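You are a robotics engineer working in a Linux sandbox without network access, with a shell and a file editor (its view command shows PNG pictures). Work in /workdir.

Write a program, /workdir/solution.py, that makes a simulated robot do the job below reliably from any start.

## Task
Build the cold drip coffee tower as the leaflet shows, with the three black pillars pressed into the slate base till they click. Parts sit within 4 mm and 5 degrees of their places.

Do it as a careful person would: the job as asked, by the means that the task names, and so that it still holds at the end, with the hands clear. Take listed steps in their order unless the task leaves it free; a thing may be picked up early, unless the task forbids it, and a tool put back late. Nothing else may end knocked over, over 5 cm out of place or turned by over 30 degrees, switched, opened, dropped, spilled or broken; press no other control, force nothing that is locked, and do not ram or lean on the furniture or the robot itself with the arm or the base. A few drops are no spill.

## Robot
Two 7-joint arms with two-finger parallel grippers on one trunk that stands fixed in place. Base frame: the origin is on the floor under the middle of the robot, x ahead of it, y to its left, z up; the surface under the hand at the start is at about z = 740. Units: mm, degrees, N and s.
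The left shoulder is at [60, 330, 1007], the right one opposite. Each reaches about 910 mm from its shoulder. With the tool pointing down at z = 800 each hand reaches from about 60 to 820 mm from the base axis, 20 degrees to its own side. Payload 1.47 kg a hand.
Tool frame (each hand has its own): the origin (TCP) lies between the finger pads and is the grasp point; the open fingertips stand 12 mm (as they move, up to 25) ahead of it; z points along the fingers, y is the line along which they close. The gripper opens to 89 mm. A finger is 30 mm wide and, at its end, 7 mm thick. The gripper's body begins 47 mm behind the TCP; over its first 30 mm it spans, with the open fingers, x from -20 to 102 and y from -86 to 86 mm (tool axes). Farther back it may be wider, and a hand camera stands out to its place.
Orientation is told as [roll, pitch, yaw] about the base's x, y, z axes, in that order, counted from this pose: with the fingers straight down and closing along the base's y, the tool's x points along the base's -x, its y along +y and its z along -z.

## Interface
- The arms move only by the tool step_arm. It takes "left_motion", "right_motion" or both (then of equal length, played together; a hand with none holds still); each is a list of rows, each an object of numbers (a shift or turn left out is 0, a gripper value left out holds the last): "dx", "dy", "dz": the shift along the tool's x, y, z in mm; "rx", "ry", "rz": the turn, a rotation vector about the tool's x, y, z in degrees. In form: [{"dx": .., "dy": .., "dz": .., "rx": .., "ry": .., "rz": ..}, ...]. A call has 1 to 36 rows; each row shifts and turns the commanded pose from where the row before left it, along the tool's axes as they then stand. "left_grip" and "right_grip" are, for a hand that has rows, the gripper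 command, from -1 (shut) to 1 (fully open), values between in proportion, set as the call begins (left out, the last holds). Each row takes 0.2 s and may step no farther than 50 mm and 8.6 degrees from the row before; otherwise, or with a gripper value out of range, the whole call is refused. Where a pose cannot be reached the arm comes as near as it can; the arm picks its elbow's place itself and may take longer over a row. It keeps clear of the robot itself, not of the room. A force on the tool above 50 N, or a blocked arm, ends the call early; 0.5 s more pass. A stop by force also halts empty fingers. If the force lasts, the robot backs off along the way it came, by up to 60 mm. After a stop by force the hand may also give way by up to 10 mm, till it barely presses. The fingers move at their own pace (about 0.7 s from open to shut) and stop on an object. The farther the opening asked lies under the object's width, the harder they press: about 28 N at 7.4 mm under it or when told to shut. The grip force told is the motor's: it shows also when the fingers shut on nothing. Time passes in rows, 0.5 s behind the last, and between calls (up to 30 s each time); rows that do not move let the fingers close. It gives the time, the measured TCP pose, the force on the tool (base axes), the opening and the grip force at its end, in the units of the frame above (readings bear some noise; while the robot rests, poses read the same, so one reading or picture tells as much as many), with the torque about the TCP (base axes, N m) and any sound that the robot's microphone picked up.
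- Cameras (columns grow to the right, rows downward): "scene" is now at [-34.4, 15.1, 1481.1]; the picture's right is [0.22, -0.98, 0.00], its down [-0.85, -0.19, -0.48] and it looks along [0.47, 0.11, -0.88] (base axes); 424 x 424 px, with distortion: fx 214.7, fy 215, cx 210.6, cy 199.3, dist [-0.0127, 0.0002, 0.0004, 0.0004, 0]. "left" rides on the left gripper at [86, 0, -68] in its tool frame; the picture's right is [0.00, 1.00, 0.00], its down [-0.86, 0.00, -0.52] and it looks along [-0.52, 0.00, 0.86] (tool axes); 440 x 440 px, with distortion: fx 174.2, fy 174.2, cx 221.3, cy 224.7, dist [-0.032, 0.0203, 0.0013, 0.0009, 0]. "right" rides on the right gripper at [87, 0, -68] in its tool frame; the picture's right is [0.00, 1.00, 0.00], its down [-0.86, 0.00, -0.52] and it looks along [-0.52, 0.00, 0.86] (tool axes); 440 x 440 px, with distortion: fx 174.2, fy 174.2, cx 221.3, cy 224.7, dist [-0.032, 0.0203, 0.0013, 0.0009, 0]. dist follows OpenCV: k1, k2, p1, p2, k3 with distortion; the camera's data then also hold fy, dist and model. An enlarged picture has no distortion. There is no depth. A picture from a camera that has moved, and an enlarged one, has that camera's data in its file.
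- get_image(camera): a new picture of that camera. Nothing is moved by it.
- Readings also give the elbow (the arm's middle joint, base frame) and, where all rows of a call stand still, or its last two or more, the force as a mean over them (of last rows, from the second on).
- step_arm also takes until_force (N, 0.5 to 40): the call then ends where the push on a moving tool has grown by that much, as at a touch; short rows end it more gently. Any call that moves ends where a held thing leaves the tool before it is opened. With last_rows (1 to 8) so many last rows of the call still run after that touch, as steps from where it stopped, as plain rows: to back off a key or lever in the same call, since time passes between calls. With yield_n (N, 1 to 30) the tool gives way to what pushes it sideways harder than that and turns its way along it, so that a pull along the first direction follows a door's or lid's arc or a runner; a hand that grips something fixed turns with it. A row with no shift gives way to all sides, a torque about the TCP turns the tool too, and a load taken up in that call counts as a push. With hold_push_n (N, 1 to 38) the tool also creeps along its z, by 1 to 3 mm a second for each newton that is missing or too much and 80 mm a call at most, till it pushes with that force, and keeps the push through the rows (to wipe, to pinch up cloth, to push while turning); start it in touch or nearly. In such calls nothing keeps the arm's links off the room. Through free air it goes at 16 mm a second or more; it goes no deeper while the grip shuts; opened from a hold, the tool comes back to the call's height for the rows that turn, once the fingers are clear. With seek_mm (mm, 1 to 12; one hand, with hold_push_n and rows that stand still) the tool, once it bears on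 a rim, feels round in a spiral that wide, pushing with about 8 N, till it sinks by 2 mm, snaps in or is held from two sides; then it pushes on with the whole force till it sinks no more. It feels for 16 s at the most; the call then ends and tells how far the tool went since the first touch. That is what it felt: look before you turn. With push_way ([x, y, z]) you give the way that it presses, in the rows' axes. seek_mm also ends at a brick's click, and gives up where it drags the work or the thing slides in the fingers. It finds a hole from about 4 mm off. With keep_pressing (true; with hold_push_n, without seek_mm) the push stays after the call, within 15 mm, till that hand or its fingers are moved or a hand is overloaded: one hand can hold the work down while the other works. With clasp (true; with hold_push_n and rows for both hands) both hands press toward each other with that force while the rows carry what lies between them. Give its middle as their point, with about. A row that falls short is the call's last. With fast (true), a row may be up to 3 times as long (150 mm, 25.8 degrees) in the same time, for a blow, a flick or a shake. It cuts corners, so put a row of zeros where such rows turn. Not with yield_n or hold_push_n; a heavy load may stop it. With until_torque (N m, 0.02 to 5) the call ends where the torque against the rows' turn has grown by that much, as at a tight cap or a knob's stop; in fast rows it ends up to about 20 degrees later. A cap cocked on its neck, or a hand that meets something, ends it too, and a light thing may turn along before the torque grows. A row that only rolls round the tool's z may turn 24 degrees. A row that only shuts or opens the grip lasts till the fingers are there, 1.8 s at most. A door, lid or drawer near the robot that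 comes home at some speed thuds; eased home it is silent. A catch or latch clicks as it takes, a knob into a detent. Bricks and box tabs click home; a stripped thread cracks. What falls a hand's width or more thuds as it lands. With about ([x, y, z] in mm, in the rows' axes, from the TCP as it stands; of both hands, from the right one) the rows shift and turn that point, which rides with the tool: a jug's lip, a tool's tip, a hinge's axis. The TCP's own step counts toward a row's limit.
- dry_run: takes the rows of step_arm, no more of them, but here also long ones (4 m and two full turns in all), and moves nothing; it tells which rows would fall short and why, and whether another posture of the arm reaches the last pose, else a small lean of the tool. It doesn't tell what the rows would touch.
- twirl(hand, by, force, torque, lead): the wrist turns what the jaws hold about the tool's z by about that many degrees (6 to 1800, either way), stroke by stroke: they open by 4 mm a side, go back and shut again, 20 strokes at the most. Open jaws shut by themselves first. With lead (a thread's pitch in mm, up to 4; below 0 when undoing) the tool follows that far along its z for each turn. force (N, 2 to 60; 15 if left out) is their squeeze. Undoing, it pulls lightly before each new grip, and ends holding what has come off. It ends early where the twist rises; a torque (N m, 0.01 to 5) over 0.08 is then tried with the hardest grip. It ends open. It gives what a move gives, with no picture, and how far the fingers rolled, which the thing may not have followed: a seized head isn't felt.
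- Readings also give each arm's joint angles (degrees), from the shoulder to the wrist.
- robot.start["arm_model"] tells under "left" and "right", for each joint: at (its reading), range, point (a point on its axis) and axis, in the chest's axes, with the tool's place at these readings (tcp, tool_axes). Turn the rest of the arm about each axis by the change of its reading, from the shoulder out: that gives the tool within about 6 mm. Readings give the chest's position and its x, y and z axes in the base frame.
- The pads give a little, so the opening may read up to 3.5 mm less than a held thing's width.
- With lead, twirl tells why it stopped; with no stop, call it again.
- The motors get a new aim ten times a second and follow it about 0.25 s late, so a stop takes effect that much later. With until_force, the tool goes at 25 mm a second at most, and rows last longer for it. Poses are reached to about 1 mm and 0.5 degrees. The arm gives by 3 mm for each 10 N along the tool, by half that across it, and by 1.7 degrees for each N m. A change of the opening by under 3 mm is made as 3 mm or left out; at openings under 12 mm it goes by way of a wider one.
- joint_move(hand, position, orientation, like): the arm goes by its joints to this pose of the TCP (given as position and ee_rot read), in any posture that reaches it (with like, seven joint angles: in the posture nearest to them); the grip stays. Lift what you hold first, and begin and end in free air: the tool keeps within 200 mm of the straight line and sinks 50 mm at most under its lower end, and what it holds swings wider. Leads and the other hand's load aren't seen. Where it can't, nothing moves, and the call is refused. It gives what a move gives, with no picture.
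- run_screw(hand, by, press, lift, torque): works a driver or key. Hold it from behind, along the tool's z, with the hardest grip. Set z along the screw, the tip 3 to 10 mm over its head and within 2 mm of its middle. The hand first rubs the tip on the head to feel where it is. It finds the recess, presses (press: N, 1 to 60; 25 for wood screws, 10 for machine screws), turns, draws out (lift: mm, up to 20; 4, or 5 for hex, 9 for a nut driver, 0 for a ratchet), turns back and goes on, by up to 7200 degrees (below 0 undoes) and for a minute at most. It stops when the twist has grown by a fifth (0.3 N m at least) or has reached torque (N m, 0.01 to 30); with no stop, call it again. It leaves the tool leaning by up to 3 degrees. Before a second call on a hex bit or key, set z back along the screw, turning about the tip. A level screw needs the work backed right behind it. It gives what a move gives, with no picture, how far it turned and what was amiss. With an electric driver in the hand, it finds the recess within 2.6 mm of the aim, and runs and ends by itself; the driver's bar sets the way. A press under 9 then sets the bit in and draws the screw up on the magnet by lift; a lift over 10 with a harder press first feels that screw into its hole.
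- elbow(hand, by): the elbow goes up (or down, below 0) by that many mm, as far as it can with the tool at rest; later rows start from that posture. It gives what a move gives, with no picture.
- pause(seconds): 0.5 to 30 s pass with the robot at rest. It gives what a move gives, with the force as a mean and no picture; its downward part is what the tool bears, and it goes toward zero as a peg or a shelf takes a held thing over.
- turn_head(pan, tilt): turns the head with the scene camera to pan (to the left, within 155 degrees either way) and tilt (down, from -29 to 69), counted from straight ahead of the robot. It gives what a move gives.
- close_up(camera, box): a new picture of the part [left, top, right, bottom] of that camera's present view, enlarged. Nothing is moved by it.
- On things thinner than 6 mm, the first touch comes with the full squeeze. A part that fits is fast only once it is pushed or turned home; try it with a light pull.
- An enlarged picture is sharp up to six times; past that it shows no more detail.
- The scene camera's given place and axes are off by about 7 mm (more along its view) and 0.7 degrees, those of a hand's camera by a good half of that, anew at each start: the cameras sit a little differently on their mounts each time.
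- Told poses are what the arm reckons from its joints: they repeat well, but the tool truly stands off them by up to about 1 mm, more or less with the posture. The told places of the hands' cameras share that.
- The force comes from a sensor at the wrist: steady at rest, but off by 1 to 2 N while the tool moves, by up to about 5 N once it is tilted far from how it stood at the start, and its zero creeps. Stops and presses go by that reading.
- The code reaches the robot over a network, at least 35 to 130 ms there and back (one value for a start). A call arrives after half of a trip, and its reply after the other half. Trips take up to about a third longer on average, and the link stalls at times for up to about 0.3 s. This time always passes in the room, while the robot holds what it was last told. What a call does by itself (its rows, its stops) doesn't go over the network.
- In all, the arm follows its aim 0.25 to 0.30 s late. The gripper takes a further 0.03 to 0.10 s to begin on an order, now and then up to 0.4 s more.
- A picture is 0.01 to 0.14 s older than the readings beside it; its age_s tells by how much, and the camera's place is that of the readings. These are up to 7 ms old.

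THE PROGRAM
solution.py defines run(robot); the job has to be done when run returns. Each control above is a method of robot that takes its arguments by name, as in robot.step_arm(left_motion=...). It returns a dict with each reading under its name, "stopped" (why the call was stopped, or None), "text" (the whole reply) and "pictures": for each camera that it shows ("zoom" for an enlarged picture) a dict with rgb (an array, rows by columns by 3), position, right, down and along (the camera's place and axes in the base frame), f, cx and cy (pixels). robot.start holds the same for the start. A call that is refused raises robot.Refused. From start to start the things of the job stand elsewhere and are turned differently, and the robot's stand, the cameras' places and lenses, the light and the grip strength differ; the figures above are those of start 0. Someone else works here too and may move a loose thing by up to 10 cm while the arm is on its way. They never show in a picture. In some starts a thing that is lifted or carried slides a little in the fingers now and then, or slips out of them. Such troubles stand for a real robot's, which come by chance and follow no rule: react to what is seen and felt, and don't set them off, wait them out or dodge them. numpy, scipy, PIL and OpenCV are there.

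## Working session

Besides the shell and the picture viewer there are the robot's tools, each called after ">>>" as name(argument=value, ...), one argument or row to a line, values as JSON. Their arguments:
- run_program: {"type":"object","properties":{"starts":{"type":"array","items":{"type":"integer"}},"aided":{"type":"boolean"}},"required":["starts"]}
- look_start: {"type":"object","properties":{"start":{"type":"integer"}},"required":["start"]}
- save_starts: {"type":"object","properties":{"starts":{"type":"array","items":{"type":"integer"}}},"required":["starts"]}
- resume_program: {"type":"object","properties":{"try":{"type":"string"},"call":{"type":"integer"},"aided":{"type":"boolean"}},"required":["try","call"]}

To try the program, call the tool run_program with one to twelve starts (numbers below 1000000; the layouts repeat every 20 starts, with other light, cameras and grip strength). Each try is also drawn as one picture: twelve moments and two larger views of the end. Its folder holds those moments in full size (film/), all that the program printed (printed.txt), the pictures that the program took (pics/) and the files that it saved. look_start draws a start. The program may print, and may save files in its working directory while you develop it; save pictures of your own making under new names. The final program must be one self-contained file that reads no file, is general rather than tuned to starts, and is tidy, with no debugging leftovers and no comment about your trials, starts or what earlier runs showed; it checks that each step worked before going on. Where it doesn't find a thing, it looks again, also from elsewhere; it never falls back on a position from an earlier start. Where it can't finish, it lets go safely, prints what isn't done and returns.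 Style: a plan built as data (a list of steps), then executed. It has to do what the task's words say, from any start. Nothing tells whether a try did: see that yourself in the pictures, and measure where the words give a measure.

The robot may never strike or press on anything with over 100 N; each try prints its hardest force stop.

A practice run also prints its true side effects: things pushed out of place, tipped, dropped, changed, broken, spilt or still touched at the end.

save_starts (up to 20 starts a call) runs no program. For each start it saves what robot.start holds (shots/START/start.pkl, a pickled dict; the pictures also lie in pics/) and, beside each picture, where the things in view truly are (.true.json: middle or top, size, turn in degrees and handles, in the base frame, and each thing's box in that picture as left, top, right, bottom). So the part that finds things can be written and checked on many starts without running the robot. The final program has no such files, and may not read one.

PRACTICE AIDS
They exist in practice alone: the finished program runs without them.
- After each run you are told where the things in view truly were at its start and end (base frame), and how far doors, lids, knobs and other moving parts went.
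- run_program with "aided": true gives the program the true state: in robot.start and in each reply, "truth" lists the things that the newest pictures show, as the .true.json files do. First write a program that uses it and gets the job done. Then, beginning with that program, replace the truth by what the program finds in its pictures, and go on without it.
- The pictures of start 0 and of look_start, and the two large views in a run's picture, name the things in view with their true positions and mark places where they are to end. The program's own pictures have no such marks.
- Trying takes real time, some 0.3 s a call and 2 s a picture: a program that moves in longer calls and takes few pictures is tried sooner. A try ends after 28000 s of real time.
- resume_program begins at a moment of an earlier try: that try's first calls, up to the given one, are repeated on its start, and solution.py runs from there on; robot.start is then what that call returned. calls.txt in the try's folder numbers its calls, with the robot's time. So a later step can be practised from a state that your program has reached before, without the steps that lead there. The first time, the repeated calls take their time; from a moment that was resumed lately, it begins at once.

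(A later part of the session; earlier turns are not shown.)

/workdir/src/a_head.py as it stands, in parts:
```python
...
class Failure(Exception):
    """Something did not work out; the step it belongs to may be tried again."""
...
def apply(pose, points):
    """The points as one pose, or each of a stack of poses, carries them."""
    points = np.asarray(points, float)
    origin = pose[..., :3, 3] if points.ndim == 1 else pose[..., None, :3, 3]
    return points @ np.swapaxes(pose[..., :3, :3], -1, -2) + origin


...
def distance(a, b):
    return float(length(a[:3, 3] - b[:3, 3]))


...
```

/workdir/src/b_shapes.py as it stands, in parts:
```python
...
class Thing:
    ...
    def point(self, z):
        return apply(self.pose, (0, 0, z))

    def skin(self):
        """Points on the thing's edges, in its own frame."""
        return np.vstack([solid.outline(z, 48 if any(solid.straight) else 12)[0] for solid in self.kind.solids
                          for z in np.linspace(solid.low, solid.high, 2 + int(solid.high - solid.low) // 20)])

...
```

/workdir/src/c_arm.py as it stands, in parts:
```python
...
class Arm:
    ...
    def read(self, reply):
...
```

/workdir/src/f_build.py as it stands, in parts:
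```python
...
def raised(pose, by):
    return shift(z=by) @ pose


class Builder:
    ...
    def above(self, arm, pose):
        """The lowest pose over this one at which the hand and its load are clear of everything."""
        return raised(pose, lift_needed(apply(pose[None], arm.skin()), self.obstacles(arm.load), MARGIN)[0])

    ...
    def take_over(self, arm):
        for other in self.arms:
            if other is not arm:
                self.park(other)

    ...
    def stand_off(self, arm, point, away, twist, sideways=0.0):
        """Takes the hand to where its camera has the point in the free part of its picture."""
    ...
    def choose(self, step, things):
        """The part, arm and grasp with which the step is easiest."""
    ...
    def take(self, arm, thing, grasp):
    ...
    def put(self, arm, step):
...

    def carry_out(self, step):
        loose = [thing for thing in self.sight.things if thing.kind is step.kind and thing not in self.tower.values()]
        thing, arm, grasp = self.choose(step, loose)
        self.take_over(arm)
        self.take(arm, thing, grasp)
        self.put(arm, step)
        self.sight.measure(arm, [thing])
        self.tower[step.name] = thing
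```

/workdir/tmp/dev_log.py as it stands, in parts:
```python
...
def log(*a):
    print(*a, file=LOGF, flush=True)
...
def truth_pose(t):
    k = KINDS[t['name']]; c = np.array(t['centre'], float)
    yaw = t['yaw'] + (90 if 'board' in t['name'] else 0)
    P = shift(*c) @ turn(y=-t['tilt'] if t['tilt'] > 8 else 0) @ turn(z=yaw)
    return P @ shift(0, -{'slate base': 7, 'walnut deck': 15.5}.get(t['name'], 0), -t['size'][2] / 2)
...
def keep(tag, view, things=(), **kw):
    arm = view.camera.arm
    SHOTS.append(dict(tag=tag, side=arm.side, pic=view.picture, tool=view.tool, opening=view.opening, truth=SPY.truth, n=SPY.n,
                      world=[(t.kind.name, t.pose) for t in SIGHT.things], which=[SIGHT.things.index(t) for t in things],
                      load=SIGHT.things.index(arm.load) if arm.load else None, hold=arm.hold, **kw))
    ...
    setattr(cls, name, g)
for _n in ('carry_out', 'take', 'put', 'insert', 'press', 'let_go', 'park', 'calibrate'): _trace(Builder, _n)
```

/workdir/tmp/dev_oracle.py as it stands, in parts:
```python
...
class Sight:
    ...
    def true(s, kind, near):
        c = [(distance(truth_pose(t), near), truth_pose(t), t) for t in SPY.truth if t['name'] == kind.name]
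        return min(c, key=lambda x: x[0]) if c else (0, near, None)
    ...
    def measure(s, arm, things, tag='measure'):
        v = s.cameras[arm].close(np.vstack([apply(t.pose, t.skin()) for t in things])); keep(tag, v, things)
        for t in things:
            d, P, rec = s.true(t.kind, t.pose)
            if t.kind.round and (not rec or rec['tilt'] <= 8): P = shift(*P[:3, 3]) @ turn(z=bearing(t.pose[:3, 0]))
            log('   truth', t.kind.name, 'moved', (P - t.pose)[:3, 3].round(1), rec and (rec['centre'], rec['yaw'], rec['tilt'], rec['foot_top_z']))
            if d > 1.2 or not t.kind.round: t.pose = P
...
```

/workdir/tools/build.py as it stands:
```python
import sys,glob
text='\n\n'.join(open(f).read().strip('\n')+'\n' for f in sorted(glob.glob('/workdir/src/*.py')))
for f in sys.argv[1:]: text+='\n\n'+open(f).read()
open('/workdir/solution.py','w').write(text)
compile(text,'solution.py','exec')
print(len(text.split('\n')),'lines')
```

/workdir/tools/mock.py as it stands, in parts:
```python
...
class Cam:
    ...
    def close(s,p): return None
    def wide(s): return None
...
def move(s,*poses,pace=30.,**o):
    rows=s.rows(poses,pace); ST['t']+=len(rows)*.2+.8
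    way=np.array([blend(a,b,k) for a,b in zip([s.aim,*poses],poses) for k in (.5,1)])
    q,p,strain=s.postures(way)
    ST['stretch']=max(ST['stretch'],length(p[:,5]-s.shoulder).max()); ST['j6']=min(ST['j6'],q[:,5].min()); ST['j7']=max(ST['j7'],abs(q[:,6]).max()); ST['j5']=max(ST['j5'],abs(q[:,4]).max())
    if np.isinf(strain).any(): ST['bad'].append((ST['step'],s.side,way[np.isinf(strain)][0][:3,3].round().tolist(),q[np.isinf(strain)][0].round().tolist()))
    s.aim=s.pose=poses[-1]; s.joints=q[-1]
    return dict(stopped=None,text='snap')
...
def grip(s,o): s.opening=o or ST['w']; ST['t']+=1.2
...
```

View /workdir/tmp/m2.png

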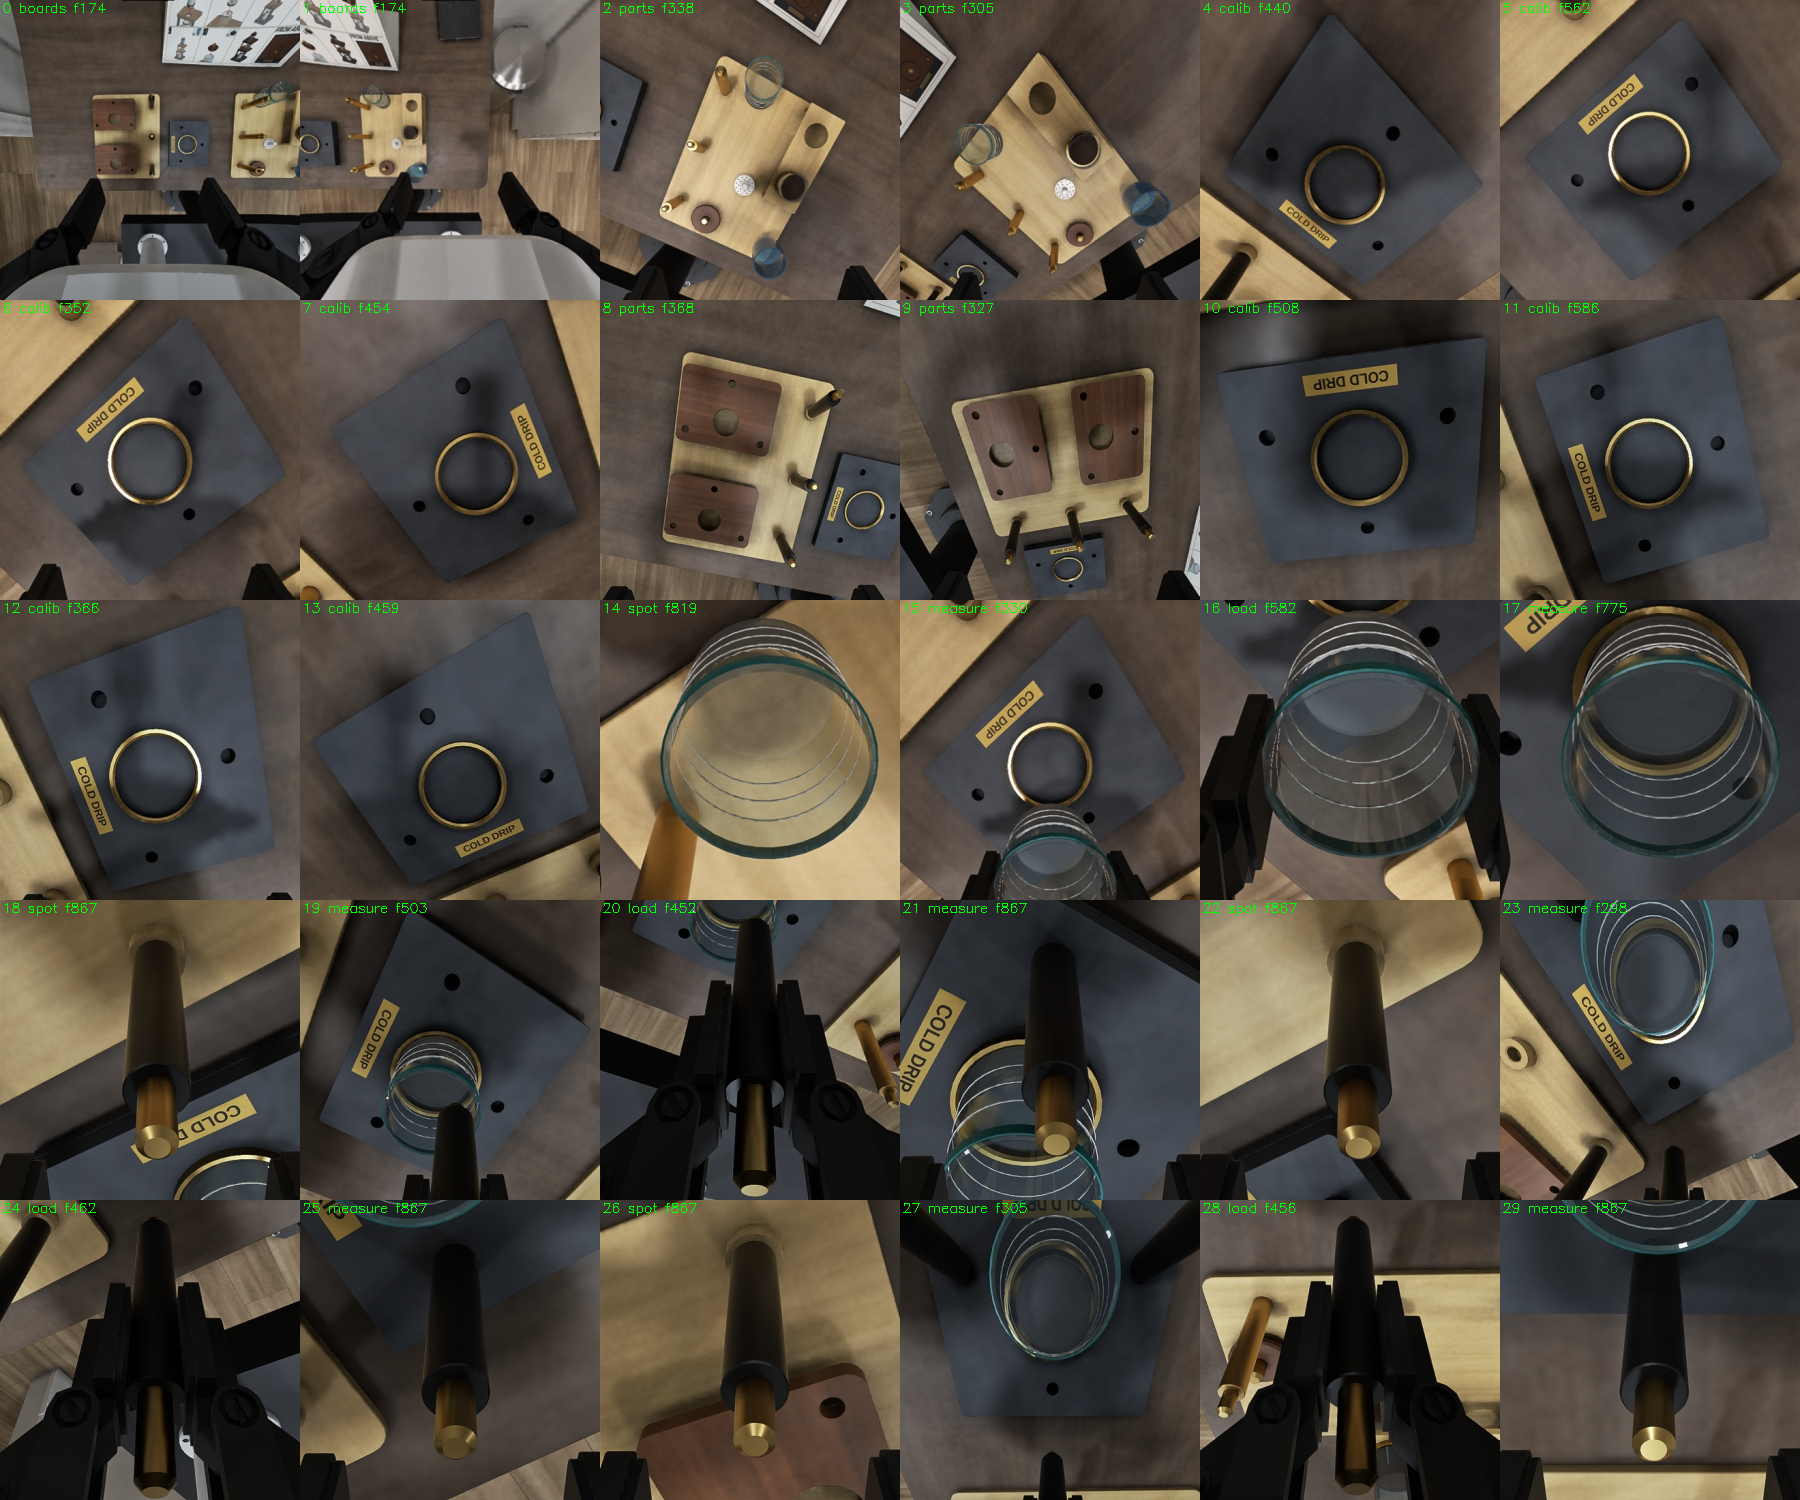

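View /workdir/tmp/m.png

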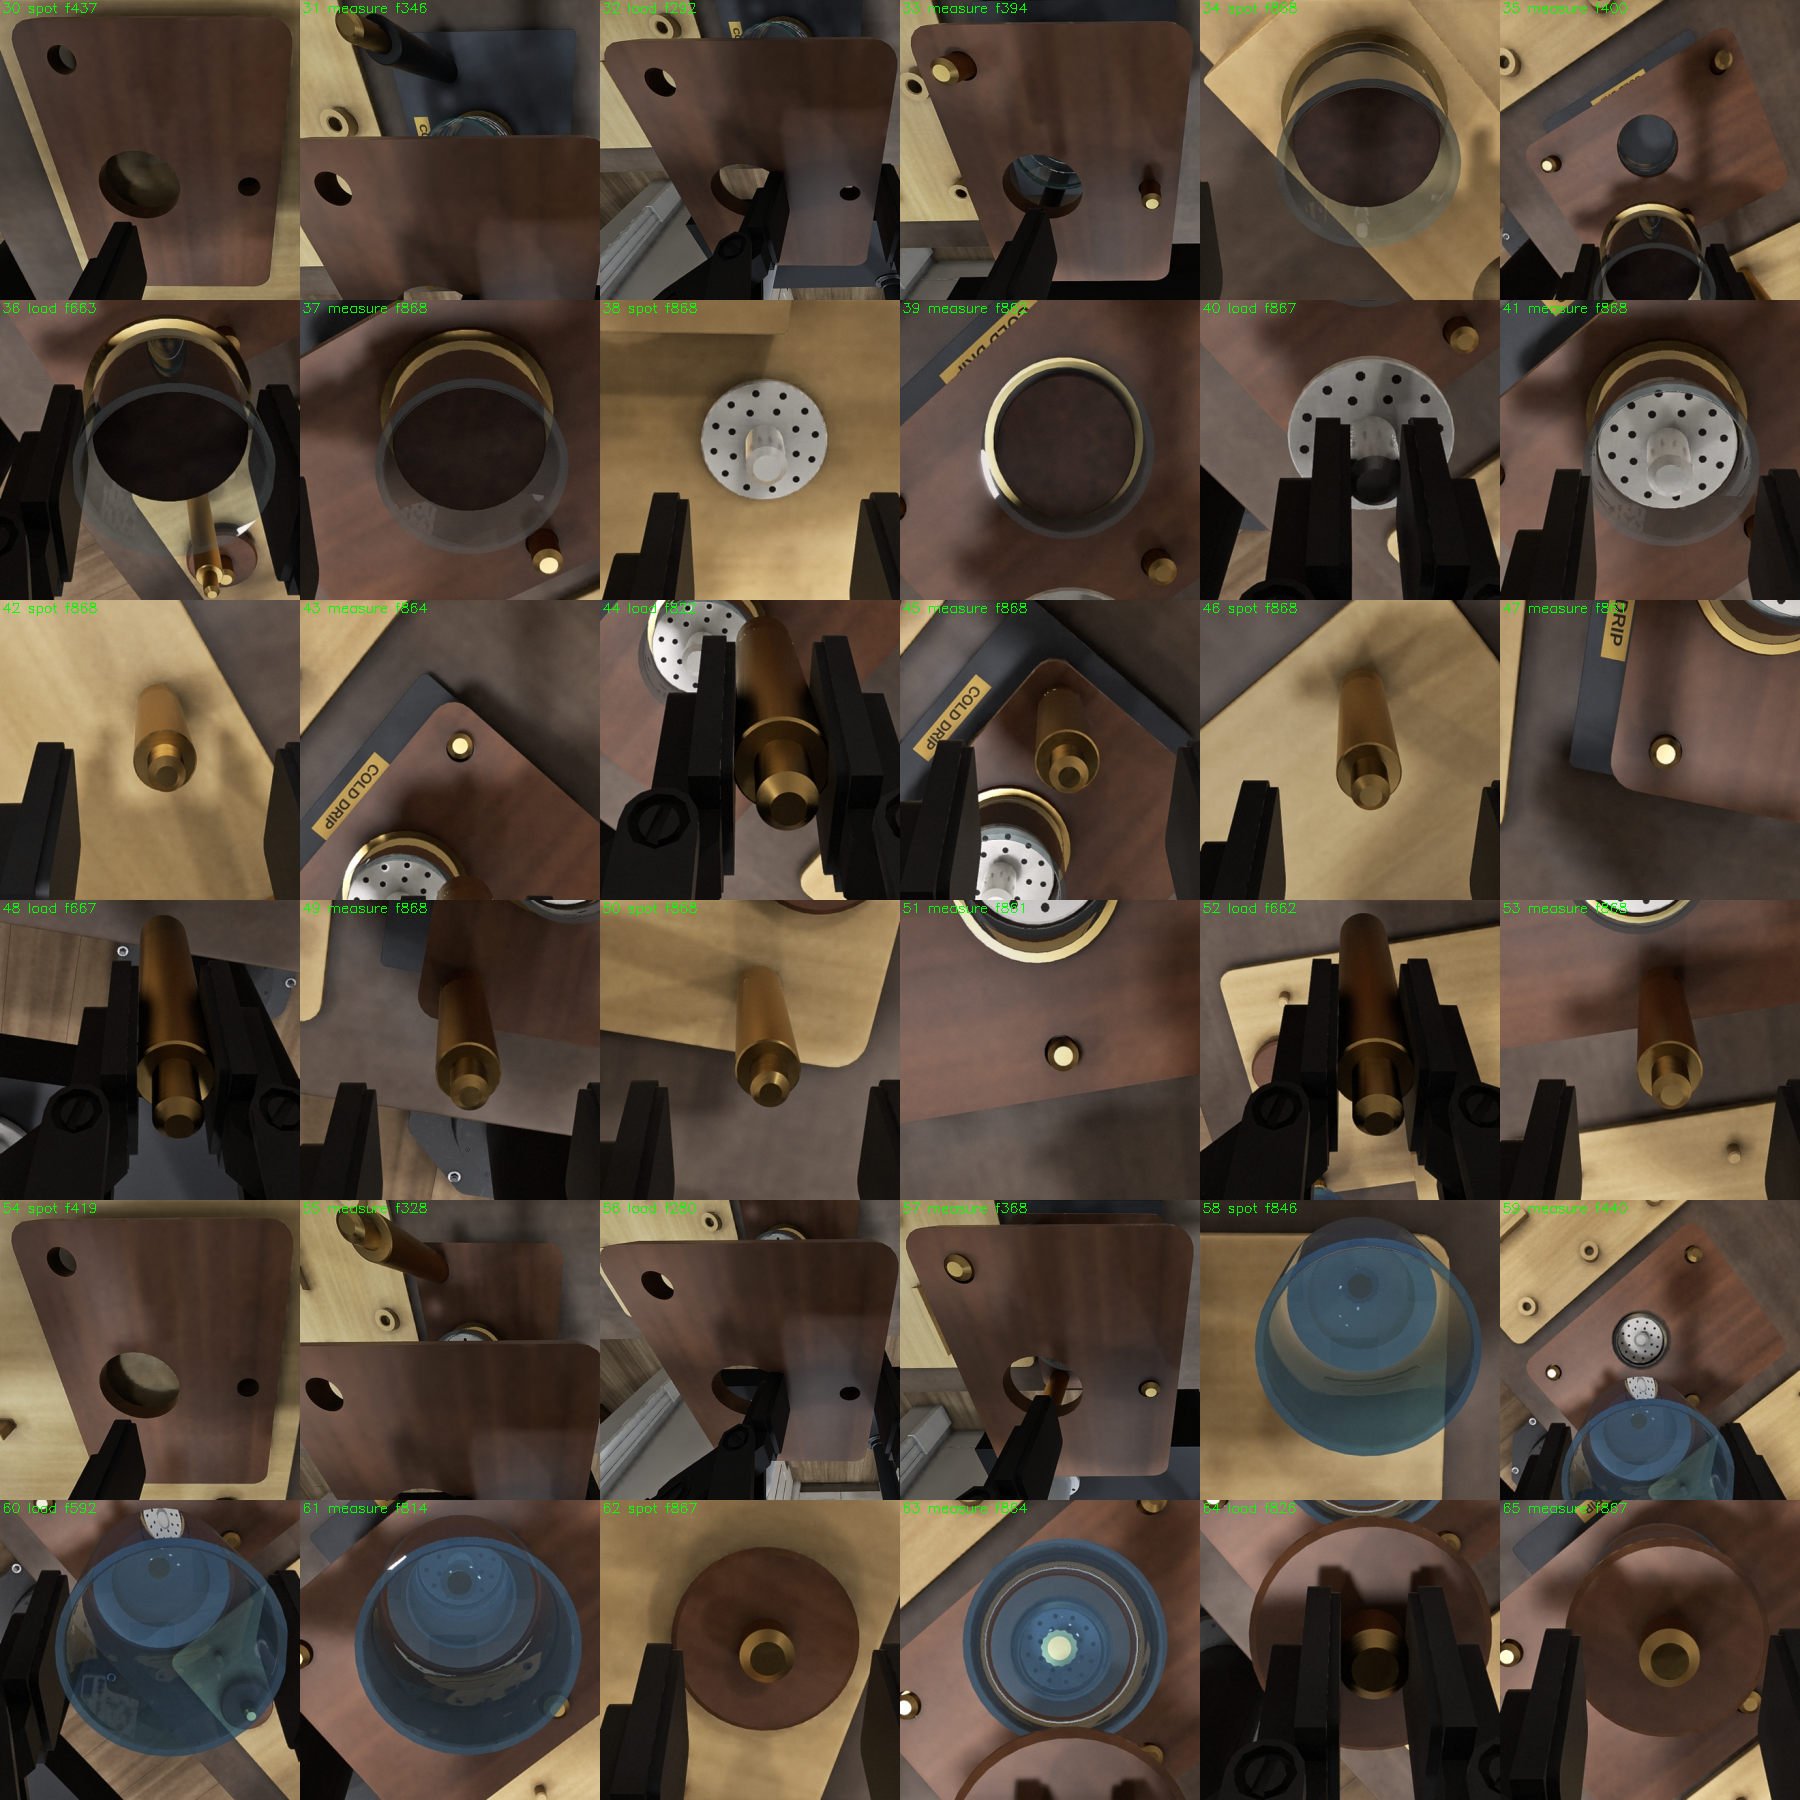

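```bash
cd /workdir && python3 - <<'E'
p='/workdir/src/f_build.py'; s=open(p).read()
a=s.index('    def carry_out(')
s=s[:a]+'''    def recover(self, arm):
        """After a failure: backs off upward, and looks for the load if it has left the fingers."""
        lost = arm.load
        if lost and abs(arm.opening - lost.kind.width) < 4:
            lost = None
        elif lost:
            lost.pose = arm.pose @ arm.hold
            arm.load = arm.hold = None
        if not arm.load and arm.opening < 40:
            arm.grip(arm.opening + 24)
        arm.move(self.above(arm, raised(arm.aim, 30)), pace=6)
        if lost:
            self.sight.search(arm, lost)

    def carry_out(self, step):
        things = [thing for thing in self.sight.things if thing.kind is step.kind and thing not in self.tower.values()]
        arm = None
        for attempt in range(4):
            try:
                if not (arm and arm.load):
                    thing, arm, grasp = self.choose(step, things)
                    things = [thing]
                    self.take_over(arm)
                    if len(step.onto) > 1 and not attempt:
                        carriers = [self.tower[name] for name in step.onto]
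                        self.stand_off(arm, np.mean([each.point(each.kind.height) for each in carriers], 0), 210, 0)
                        self.sight.measure(arm, carriers)
                    self.take(arm, thing, grasp)
                self.put(arm, step)
                self.sight.measure(arm, [thing])
                self.tower[step.name] = thing
                return
            except Failure:
                if arm is None:
                    raise
                self.recover(arm)
        raise Failure(f"the {step.name} is not in its place")
'''
open(p,'w').write(s)
p='/workdir/tmp/dev_oracle.py'; s=open(p).read()
s+='''    def search(s, arm, thing):
        keep('lost', s.cameras[arm].wide(), [thing])
        s.robot.get_image(camera='scene')
        others = [t for t in s.things if t is not thing and t.kind is thing.kind]
        c = [t for t in SPY.truth if t['name'] == thing.kind.name and all(distance(truth_pose(t), o.pose) > 8 for o in others)]
        log('   search', c)
        if not c or c[0]['tilt'] > 30: raise Failure('lying')
        thing.pose = truth_pose(c[0])
        keep('lost', s.cameras[arm].close(apply(thing.pose, thing.skin()) * 1.0), [thing])
'''
s=s.replace('''        for t in things:
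            d, P, rec = s.true(t.kind, t.pose)
''','''        if tag == 'spot' and 2 < s.true(things[0].kind, things[0].pose)[0] or s.true(things[0].kind, things[0].pose)[2] is None:
            keep('wide', s.cameras[arm].wide(), things)
        for t in things:
            d, P, rec = s.true(t.kind, t.pose)
            if d > 105: continue
''')
open(p,'w').write(s)
E
sed -i "s/'park', 'calibrate')/'park', 'calibrate', 'recover')/" tmp/dev_log.py; python3 tools/build.py tmp/dev_log.py tmp/dev_oracle.py
```

```text
895 lines
```

>>> run_program(
  starts=[21,42,66,87,109,133,156,179],
  aided=true,
)

```text
start 21: the program ran to its end; ended at 992 s after 675 calls; force stops 0; side effects: none; picture: runs/012_start21/film.png
truly, at the start (base frame, mm): slate base middle [588.0, 164.0, 755.0], turned 115.0 degrees; brass pillar middle [461.0, -10.0, 797.0], turned -90.0 degrees; brass pillar middle [571.0, -10.0, 797.0], turned -90.0 degrees; brass pillar middle [681.0, -10.0, 797.0], turned -90.0 degrees; walnut deck middle [489.0, 465.0, 765.0], turned -90.0 degrees; walnut deck middle [653.0, 465.0, 765.0], turned -90.0 degrees; glass beaker middle [648.0, -72.0, 782.0], turned -56.0 degrees; grounds cup middle [583.0, -189.0, 797.0], turned -90.0 degrees; drip screen middle [404.0, -115.0, 759.0], turned 63.0 degrees; water tank middle [679.0, -189.0, 800.0], turned -90.0 degrees; tank lid middle [440.0, -208.0, 763.0], turned 62.0 degrees; black pillar middle [461.0, 330.0, 815.0], turned -90.0 degrees; black pillar middle [571.0, 330.0, 815.0], turned -90.0 degrees; black pillar middle [681.0, 330.0, 815.0], turned -90.0 degrees; bamboo peg board middle [571.0, -105.0, 763.0], turned -90.0 degrees; bamboo rack board middle [571.0, 425.0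, 751.0], turned -90.0 degrees
truly, at the end (base frame, mm): slate base middle [588.0, 164.0, 755.0], turned 115.0 degrees; brass pillar middle [461.0, -10.0, 797.0], turned -90.0 degrees; brass pillar middle [529.0, -60.0, 757.0], turned 171.0 degrees; brass pillar middle [681.0, -10.0, 797.0], turned -90.0 degrees; walnut deck middle [579.0, 161.0, 864.0], turned 114.0 degrees; walnut deck middle [653.0, 465.0, 765.0], turned -90.0 degrees; glass beaker middle [595.0, 167.0, 798.0], turned -89.0 degrees; grounds cup middle [625.0, -61.0, 774.0], turned -37.0 degrees; drip screen middle [561.0, -96.0, 759.0], turned 98.0 degrees; water tank middle [679.0, -189.0, 800.0], turned -90.0 degrees; tank lid middle [440.0, -208.0, 763.0], turned 62.0 degrees; black pillar middle [543.0, 143.0, 817.0], turned -15.0 degrees; black pillar middle [640.0, 119.0, 817.0], turned -171.0 degrees; black pillar middle [589.0, 232.0, 817.0], turned -40.0 degrees; bamboo peg board middle [571.0, -105.0, 763.0], turned -90.0 degrees; bamboo rack board middle [571.0, 425.0, 751.0], turned -90.0 degrees
Traceback (most recent call last):
  File "solution.py", line 823, in run
    try: _run(SPY)
         ~~~~^^^^^
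  File "solution.py", line 779, in run
    builder.carry_out(step)
    ~~~~~~~~~~~~~~~~~^^^^^^
  File "solution.py", line 832, in g
    try: return f(self, *a, **k)
                ~^^^^^^^^^^^^^^^
  File "solution.py", line 743, in carry_out
    raise Failure(f"the {step.name} is not in its place")
<run_path>.Failure: the first brass pillar is not in its place

calls 675 clock 992.1 cpu 34 pics 55

start 42: the program ran to its end; ended at 162 s after 97 calls; force stops 0; side effects: none; picture: runs/012_start42/film.png
truly, at the start (base frame, mm): slate base middle [567.0, 206.0, 755.0], turned 38.0 degrees; brass pillar middle [511.0, 40.0, 797.0], turned -90.0 degrees; brass pillar middle [621.0, 40.0, 797.0], turned -90.0 degrees; brass pillar middle [731.0, 40.0, 797.0], turned -90.0 degrees; walnut deck middle [539.0, 515.0, 765.0], turned -90.0 degrees; walnut deck middle [703.0, 515.0, 765.0], turned -90.0 degrees; glass beaker middle [711.0, -63.0, 782.0], turned -90.0 degrees; grounds cup middle [633.0, -139.0, 797.0], turned -90.0 degrees; drip screen middle [598.0, -54.0, 761.0], turned 150.0 degrees; water tank middle [729.0, -139.0, 800.0], turned -90.0 degrees; tank lid middle [466.0, -149.0, 763.0], turned -137.0 degrees; black pillar middle [511.0, 380.0, 815.0], turned -90.0 degrees; black pillar middle [621.0, 380.0, 815.0], turned -90.0 degrees; black pillar middle [731.0, 380.0, 815.0], turned -90.0 degrees; bamboo peg board middle [621.0, -55.0, 763.0], turned -90.0 degrees; bamboo rack board middle [621.0, 475.0, 751.0], turned -90.0 degrees
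truly, at the end (base frame, mm): slate base middle [567.0, 206.0, 755.0], turned 38.0 degrees; brass pillar middle [511.0, 40.0, 797.0], turned -90.0 degrees; brass pillar middle [621.0, 40.0, 797.0], turned -90.0 degrees; brass pillar middle [731.0, 40.0, 797.0], turned -90.0 degrees; walnut deck middle [539.0, 515.0, 765.0], turned -90.0 degrees; walnut deck middle [703.0, 515.0, 765.0], turned -90.0 degrees; glass beaker middle [571.0, 199.0, 798.0], turned -18.0 degrees; grounds cup middle [633.0, -139.0, 797.0], turned -90.0 degrees; drip screen middle [598.0, -54.0, 761.0], turned 150.0 degrees; water tank middle [729.0, -139.0, 800.0], turned -90.0 degrees; tank lid middle [466.0, -149.0, 763.0], turned -137.0 degrees; black pillar middle [536.0, 144.0, 817.0], turned 21.0 degrees; black pillar middle [600.0, 288.0, 773.0], turned 132.0 degrees; black pillar middle [731.0, 380.0, 815.0], turned -90.0 degrees; bamboo rack board middle [621.0, 475.0, 751.0], turned -90.0 degrees; bamboo peg board middle [621.0, -55.0, 763.0], turned -90.0 degrees
~~~~~^^^^^^
  File "solution.py", line 832, in g
    try: return f(self, *a, **k)
                ~^^^^^^^^^^^^^^^
  File "solution.py", line 742, in carry_out
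    self.recover(arm)
    ~~~~~~~~~~~~^^^^^
  File "solution.py", line 832, in g
    try: return f(self, *a, **k)
                ~^^^^^^^^^^^^^^^
  File "solution.py", line 719, in recover
    self.sight.search(arm, lost)
    ~~~~~~~~~~~~~~~~~^^^^^^^^^^^
  File "solution.py", line 892, in search
    if not c or c[0]['tilt'] > 30: raise Failure('lying')
                                   ^^^^^^^^^^^^^^^^^^^^^^
<run_path>.Failure: lying

calls 97 clock 161.4 cpu 11 pics 24

start 66: the program ran to its end; ended at 578 s after 329 calls; force stops 0; side effects: tower screen on the floor; picture: runs/012_start66/film.png
truly, at the start (base frame, mm): slate base middle [595.0, 127.0, 755.0], turned -172.0 degrees; brass pillar middle [511.0, -60.0, 797.0], turned -90.0 degrees; brass pillar middle [621.0, -60.0, 797.0], turned -90.0 degrees; brass pillar middle [731.0, -60.0, 797.0], turned -90.0 degrees; walnut deck middle [538.0, 416.0, 765.0], turned -88.0 degrees; walnut deck middle [702.0, 422.0, 765.0], turned -88.0 degrees; glass beaker middle [721.0, -140.0, 782.0], turned -90.0 degrees; grounds cup middle [633.0, -239.0, 797.0], turned -90.0 degrees; drip screen middle [467.0, -260.0, 761.0], turned -16.0 degrees; water tank middle [729.0, -239.0, 800.0], turned -90.0 degrees; tank lid middle [452.0, -148.0, 762.0], turned 18.0 degrees; black pillar middle [516.0, 280.0, 815.0], turned -88.0 degrees; black pillar middle [626.0, 284.0, 815.0], turned -88.0 degrees; black pillar middle [736.0, 289.0, 815.0], turned -88.0 degrees; bamboo peg board middle [621.0, -155.0, 763.0], turned -90.0 degrees; bamboo rack board middle [622.0, 379.0, 751.0], turned -88.0 degrees
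truly, at the end (base frame, mm): slate base middle [595.0, 127.0, 755.0], turned -172.0 degrees; brass pillar middle [653.0, 165.0, 918.0], turned 160.0 degrees; brass pillar middle [530.0, 147.0, 919.0], turned 20.0 degrees; brass pillar middle [602.0, 79.0, 918.0], turned -20.0 degrees; walnut deck middle [596.0, 118.0, 864.0], turned -172.0 degrees; walnut deck middle [596.0, 119.0, 959.0], turned -171.0 degrees; glass beaker middle [595.0, 134.0, 798.0], turned -120.0 degrees; grounds cup middle [491.0, 45.0, 766.0], turned -102.0 degrees; drip screen middle [224.0, 456.0, 11.0], turned 145.0 degrees; water tank middle [594.0, 134.0, 978.0], turned -100.0 degrees; tank lid middle [594.0, 135.0, 1035.0], turned -81.0 degrees; black pillar middle [652.0, 165.0, 817.0], turned -99.0 degrees; black pillar middle [530.0, 147.0, 817.0], turned -140.0 degrees; black pillar middle [602.0, 79.0, 817.0], turned 21.0 degrees; bamboo peg board middle [621.0, -155.0, 763.0], turned -90.0 degrees; bamboo rack board middle [622.0, 379.0, 751.0], turned -88.0 degrees
calls 329 clock 578.4 cpu 38 pics 68

start 87: the program ran to its end; ended at 437 s after 278 calls; force stops 0; side effects: none; picture: runs/012_start87/film.png
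truly, at the start (base frame, mm): slate base middle [556.0, 159.0, 755.0], turned 143.0 degrees; brass pillar middle [411.0, -10.0, 797.0], turned -90.0 degrees; brass pillar middle [521.0, -10.0, 797.0], turned -90.0 degrees; brass pillar middle [631.0, -10.0, 797.0], turned -90.0 degrees; walnut deck middle [450.0, 463.0, 765.0], turned -92.0 degrees; walnut deck middle [614.0, 457.0, 765.0], turned -92.0 degrees; glass beaker middle [441.0, -208.0, 782.0], turned 125.0 degrees; grounds cup middle [533.0, -189.0, 797.0], turned -90.0 degrees; drip screen middle [581.0, -121.0, 761.0], turned 98.0 degrees; water tank middle [629.0, -189.0, 800.0], turned -90.0 degrees; tank lid middle [429.0, -113.0, 763.0], turned 144.0 degrees; black pillar middle [416.0, 330.0, 815.0], turned -92.0 degrees; black pillar middle [526.0, 325.0, 815.0], turned -92.0 degrees; black pillar middle [636.0, 321.0, 815.0], turned -92.0 degrees; bamboo peg board middle [521.0, -105.0, 763.0], turned -90.0 degrees; bamboo rack board middle [530.0, 420.0, 751.0], turned -92.0 degrees
truly, at the end (base frame, mm): slate base middle [556.0, 159.0, 755.0], turned 143.0 degrees; brass pillar middle [411.0, -10.0, 797.0], turned -90.0 degrees; brass pillar middle [472.0, -56.0, 757.0], turned 170.0 degrees; brass pillar middle [631.0, -10.0, 797.0], turned -90.0 degrees; walnut deck middle [551.0, 151.0, 864.0], turned 143.0 degrees; walnut deck middle [614.0, 457.0, 765.0], turned -92.0 degrees; glass beaker middle [561.0, 164.0, 798.0], turned 10.0 degrees; grounds cup middle [582.0, -117.0, 775.0], turned -92.0 degrees; drip screen middle [647.0, -76.0, 759.0], turned 139.0 degrees; water tank middle [629.0, -189.0, 800.0], turned -90.0 degrees; tank lid middle [428.0, -114.0, 763.0], turned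 144.0 degrees; black pillar middle [526.0, 120.0, 817.0], turned 32.0 degrees; black pillar middle [524.0, 220.0, 817.0], turned -161.0 degrees; black pillar middle [623.0, 144.0, 817.0], turned -130.0 degrees; bamboo peg board middle [521.0, -105.0, 763.0], turned -90.0 degrees; bamboo rack board middle [530.0, 420.0, 751.0], turned -92.0 degrees
Traceback (most recent call last):
  File "solution.py", line 823, in run
    try: _run(SPY)
         ~~~~^^^^^
  File "solution.py", line 779, in run
    builder.carry_out(step)
    ~~~~~~~~~~~~~~~~~^^^^^^
  File "solution.py", line 832, in g
    try: return f(self, *a, **k)
                ~^^^^^^^^^^^^^^^
  File "solution.py", line 743, in carry_out
    raise Failure(f"the {step.name} is not in its place")
<run_path>.Failure: the first brass pillar is not in its place

calls 278 clock 436.8 cpu 34 pics 52

start 109: the program ran to its end; ended at 559 s after 311 calls; force stops 0; side effects: none; picture: runs/012_start109/film.png
truly, at the start (base frame, mm): slate base middle [433.0, 57.0, 755.0], turned 37.0 degrees; brass pillar middle [417.0, -109.0, 797.0], turned -91.0 degrees; brass pillar middle [527.0, -112.0, 797.0], turned -91.0 degrees; brass pillar middle [637.0, -115.0, 797.0], turned -91.0 degrees; walnut deck middle [435.0, 355.0, 765.0], turned -85.0 degrees; walnut deck middle [598.0, 368.0, 765.0], turned -85.0 degrees; glass beaker middle [673.0, -198.0, 782.0], turned 178.0 degrees; grounds cup middle [535.0, -291.0, 797.0], turned -91.0 degrees; drip screen middle [488.0, -217.0, 761.0], turned -56.0 degrees; water tank middle [631.0, -294.0, 800.0], turned -91.0 degrees; tank lid middle [450.0, -301.0, 763.0], turned 115.0 degrees; black pillar middle [418.0, 218.0, 815.0], turned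 -85.0 degrees; black pillar middle [528.0, 227.0, 815.0], turned -85.0 degrees; black pillar middle [637.0, 236.0, 815.0], turned -85.0 degrees; bamboo peg board middle [525.0, -207.0, 763.0], turned -91.0 degrees; bamboo rack board middle [520.0, 322.0, 751.0], turned -85.0 degrees
truly, at the end (base frame, mm): slate base middle [433.0, 57.0, 755.0], turned 37.0 degrees; brass pillar middle [404.0, 95.0, 918.0], turned -121.0 degrees; brass pillar middle [501.0, 71.0, 918.0], turned -121.0 degrees; brass pillar middle [401.0, -3.0, 919.0], turned -70.0 degrees; walnut deck middle [429.0, 64.0, 959.0], turned 37.0 degrees; walnut deck middle [429.0, 64.0, 864.0], turned 37.0 degrees; glass beaker middle [438.0, 52.0, 798.0], turned 100.0 degrees; drip screen middle [439.0, 53.0, 910.0], turned -121.0 degrees; water tank middle [438.0, 51.0, 978.0], turned -40.0 degrees; tank lid middle [439.0, 52.0, 1035.0], turned 170.0 degrees; black pillar middle [404.0, 96.0, 817.0], turned -1.0 degrees; black pillar middle [501.0, 71.0, 817.0], turned 20.0 degrees; black pillar middle [402.0, -4.0, 817.0], turned -110.0 degrees; bamboo peg board middle [525.0, -207.0, 763.0], turned -91.0 degrees; bamboo rack board middle [520.0, 322.0, 751.0], turned -85.0 degrees
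calls 311 clock 559.3 cpu 37 pics 68

start 133: the program ran to its end; ended at 606 s after 332 calls; force stops 0; side effects: none; picture: runs/012_start133/film.png
truly, at the start (base frame, mm): slate base middle [514.0, 214.0, 755.0], turned -99.0 degrees; brass pillar middle [461.0, 40.0, 797.0], turned -90.0 degrees; brass pillar middle [571.0, 40.0, 797.0], turned -90.0 degrees; brass pillar middle [681.0, 40.0, 797.0], turned -90.0 degrees; walnut deck middle [490.0, 506.0, 765.0], turned -86.0 degrees; walnut deck middle [654.0, 517.0, 765.0], turned -86.0 degrees; glass beaker middle [671.0, -40.0, 782.0], turned -90.0 degrees; grounds cup middle [583.0, -139.0, 797.0], turned -90.0 degrees; drip screen middle [557.0, -32.0, 761.0], turned -80.0 degrees; water tank middle [679.0, -139.0, 800.0], turned -90.0 degrees; tank lid middle [436.0, -23.0, 763.0], turned 12.0 degrees; black pillar middle [471.0, 370.0, 815.0], turned -86.0 degrees; black pillar middle [581.0, 377.0, 815.0], turned -86.0 degrees; black pillar middle [691.0, 384.0, 815.0], turned -86.0 degrees; bamboo peg board middle [571.0, -55.0, 763.0], turned -90.0 degrees
truly, at the end (base frame, mm): slate base middle [514.0, 214.0, 755.0], turned -99.0 degrees; brass pillar middle [494.0, 280.0, 919.0], turned -180.0 degrees; brass pillar middle [476.0, 158.0, 918.0], turned -110.0 degrees; brass pillar middle [563.0, 206.0, 919.0], turned -151.0 degrees; walnut deck middle [522.0, 213.0, 864.0], turned -99.0 degrees; walnut deck middle [523.0, 212.0, 959.0], turned -99.0 degrees; glass beaker middle [507.0, 216.0, 798.0], turned -110.0 degrees; grounds cup middle [506.0, 216.0, 881.0], turned 160.0 degrees; drip screen middle [507.0, 217.0, 910.0], turned -173.0 degrees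; water tank middle [508.0, 215.0, 978.0], turned 30.0 degrees; tank lid middle [509.0, 215.0, 1035.0], turned 130.0 degrees; black pillar middle [562.0, 207.0, 817.0], turned 31.0 degrees; black pillar middle [475.0, 158.0, 817.0], turned -89.0 degrees; black pillar middle [494.0, 280.0, 817.0], turned 152.0 degrees; bamboo peg board middle [571.0, -55.0, 763.0], turned -90.0 degrees; bamboo rack board middle [575.0, 472.0, 751.0], turned -86.0 degrees
calls 332 clock 605.7 cpu 38 pics 68

start 156: the program ran to its end; ended at 1104 s after 706 calls; force stops 0; side effects: tower tank broken; tower deck1 is still touched; picture: runs/012_start156/film.png
truly, at the start (base frame, mm): slate base middle [579.0, 81.0, 755.0], turned 82.0 degrees; brass pillar middle [461.0, -110.0, 797.0], turned -90.0 degrees; brass pillar middle [571.0, -110.0, 797.0], turned -90.0 degrees; brass pillar middle [681.0, -110.0, 797.0], turned -90.0 degrees; walnut deck middle [485.0, 362.0, 765.0], turned -88.0 degrees; walnut deck middle [649.0, 368.0, 765.0], turned -88.0 degrees; glass beaker middle [671.0, -190.0, 782.0], turned -90.0 degrees; grounds cup middle [583.0, -289.0, 797.0], turned -90.0 degrees; drip screen middle [597.0, -218.0, 761.0], turned -161.0 degrees; water tank middle [417.0, -193.0, 796.0], turned -175.0 degrees; tank lid middle [460.0, -295.0, 763.0], turned 27.0 degrees; black pillar middle [462.0, 226.0, 815.0], turned -88.0 degrees; black pillar middle [571.0, 230.0, 815.0], turned -88.0 degrees; black pillar middle [681.0, 234.0, 815.0], turned -88.0 degrees; bamboo peg board middle [571.0, -205.0, 763.0], turned -90.0 degrees; bamboo rack board middle [568.0, 325.0, 751.0], turned -88.0 degrees
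truly, at the end (base frame, mm): slate base middle [579.0, 81.0, 755.0], turned 82.0 degrees; brass pillar middle [531.0, 87.0, 918.0], turned 159.0 degrees; brass pillar middle [617.0, 138.0, 918.0], turned -177.0 degrees; brass pillar middle [453.0, -50.0, 749.0], turned 66.0 degrees; walnut deck middle [571.0, 82.0, 864.0], turned 82.0 degrees; walnut deck middle [551.0, 113.0, 1006.0], turned 54.0 degrees; glass beaker middle [587.0, 80.0, 798.0], turned -60.0 degrees; grounds cup middle [602.0, -55.0, 766.0], turned 84.0 degrees; drip screen middle [538.0, -23.0, 753.0], turned 134.0 degrees; water tank middle [-6143.0, -8857.0, -59997.0], turned -163.0 degrees; tank lid middle [462.0, -293.0, 763.0], turned 28.0 degrees; black pillar middle [617.0, 138.0, 817.0], turned 31.0 degrees; black pillar middle [599.0, 15.0, 817.0], turned -120.0 degrees; black pillar middle [531.0, 88.0, 817.0], turned -59.0 degrees; bamboo rack board middle [568.0, 325.0, 751.0], turned -88.0 degrees; bamboo peg board middle [573.0, -203.0, 763.0], turned -90.0 degrees
Traceback (most recent call last):
  File "solution.py", line 823, in run
    try: _run(SPY)
         ~~~~^^^^^
  File "solution.py", line 779, in run
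    builder.carry_out(step)
    ~~~~~~~~~~~~~~~~~^^^^^^
  File "solution.py", line 832, in g
    try: return f(self, *a, **k)
                ~^^^^^^^^^^^^^^^
  File "solution.py", line 743, in carry_out
    raise Failure(f"the {step.name} is not in its place")
<run_path>.Failure: the upper deck is not in its place

calls 706 clock 1103.8 cpu 40 pics 69

start 179: the program ran to its end; ended at 634 s after 370 calls; force stops 0; side effects: none; picture: runs/012_start179/film.png
truly, at the start (base frame, mm): slate base middle [562.0, 58.0, 755.0], turned -87.0 degrees; brass pillar middle [461.0, -110.0, 797.0], turned -90.0 degrees; brass pillar middle [571.0, -110.0, 797.0], turned -90.0 degrees; brass pillar middle [681.0, -110.0, 797.0], turned -90.0 degrees; walnut deck middle [489.0, 365.0, 765.0], turned -90.0 degrees; walnut deck middle [653.0, 365.0, 765.0], turned -90.0 degrees; glass beaker middle [727.0, -181.0, 782.0], turned 5.0 degrees; grounds cup middle [583.0, -289.0, 797.0], turned -90.0 degrees; drip screen middle [584.0, -205.0, 761.0], turned -166.0 degrees; water tank middle [679.0, -289.0, 800.0], turned -90.0 degrees; tank lid middle [430.0, -249.0, 763.0], turned 87.0 degrees; black pillar middle [461.0, 230.0, 815.0], turned -90.0 degrees; black pillar middle [571.0, 230.0, 815.0], turned -90.0 degrees; black pillar middle [681.0, 230.0, 815.0], turned -90.0 degrees; bamboo peg board middle [571.0, -205.0, 763.0], turned -90.0 degrees; bamboo rack board middle [571.0, 325.0, 751.0], turned -90.0 degrees
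truly, at the end (base frame, mm): slate base middle [562.0, 58.0, 755.0], turned -87.0 degrees; brass pillar middle [612.0, 60.0, 919.0], turned 109.0 degrees; brass pillar middle [536.0, -5.0, 919.0], turned -70.0 degrees; brass pillar middle [529.0, 119.0, 919.0], turned 9.0 degrees; walnut deck middle [571.0, 58.0, 864.0], turned -87.0 degrees; walnut deck middle [571.0, 59.0, 959.0], turned -87.0 degrees; glass beaker middle [555.0, 58.0, 798.0], turned 121.0 degrees; grounds cup middle [555.0, 58.0, 881.0], turned -30.0 degrees; drip screen middle [556.0, 56.0, 910.0], turned -140.0 degrees; water tank middle [555.0, 58.0, 978.0], turned -80.0 degrees; tank lid middle [556.0, 59.0, 1035.0], turned -129.0 degrees; black pillar middle [611.0, 61.0, 817.0], turned -109.0 degrees; black pillar middle [536.0, -5.0, 817.0], turned -49.0 degrees; black pillar middle [529.0, 119.0, 817.0], turned -11.0 degrees; bamboo peg board middle [571.0, -205.0, 763.0], turned -90.0 degrees; bamboo rack board middle [571.0, 325.0, 751.0], turned -90.0 degrees
calls 370 clock 633.7 cpu 39 pics 68
```

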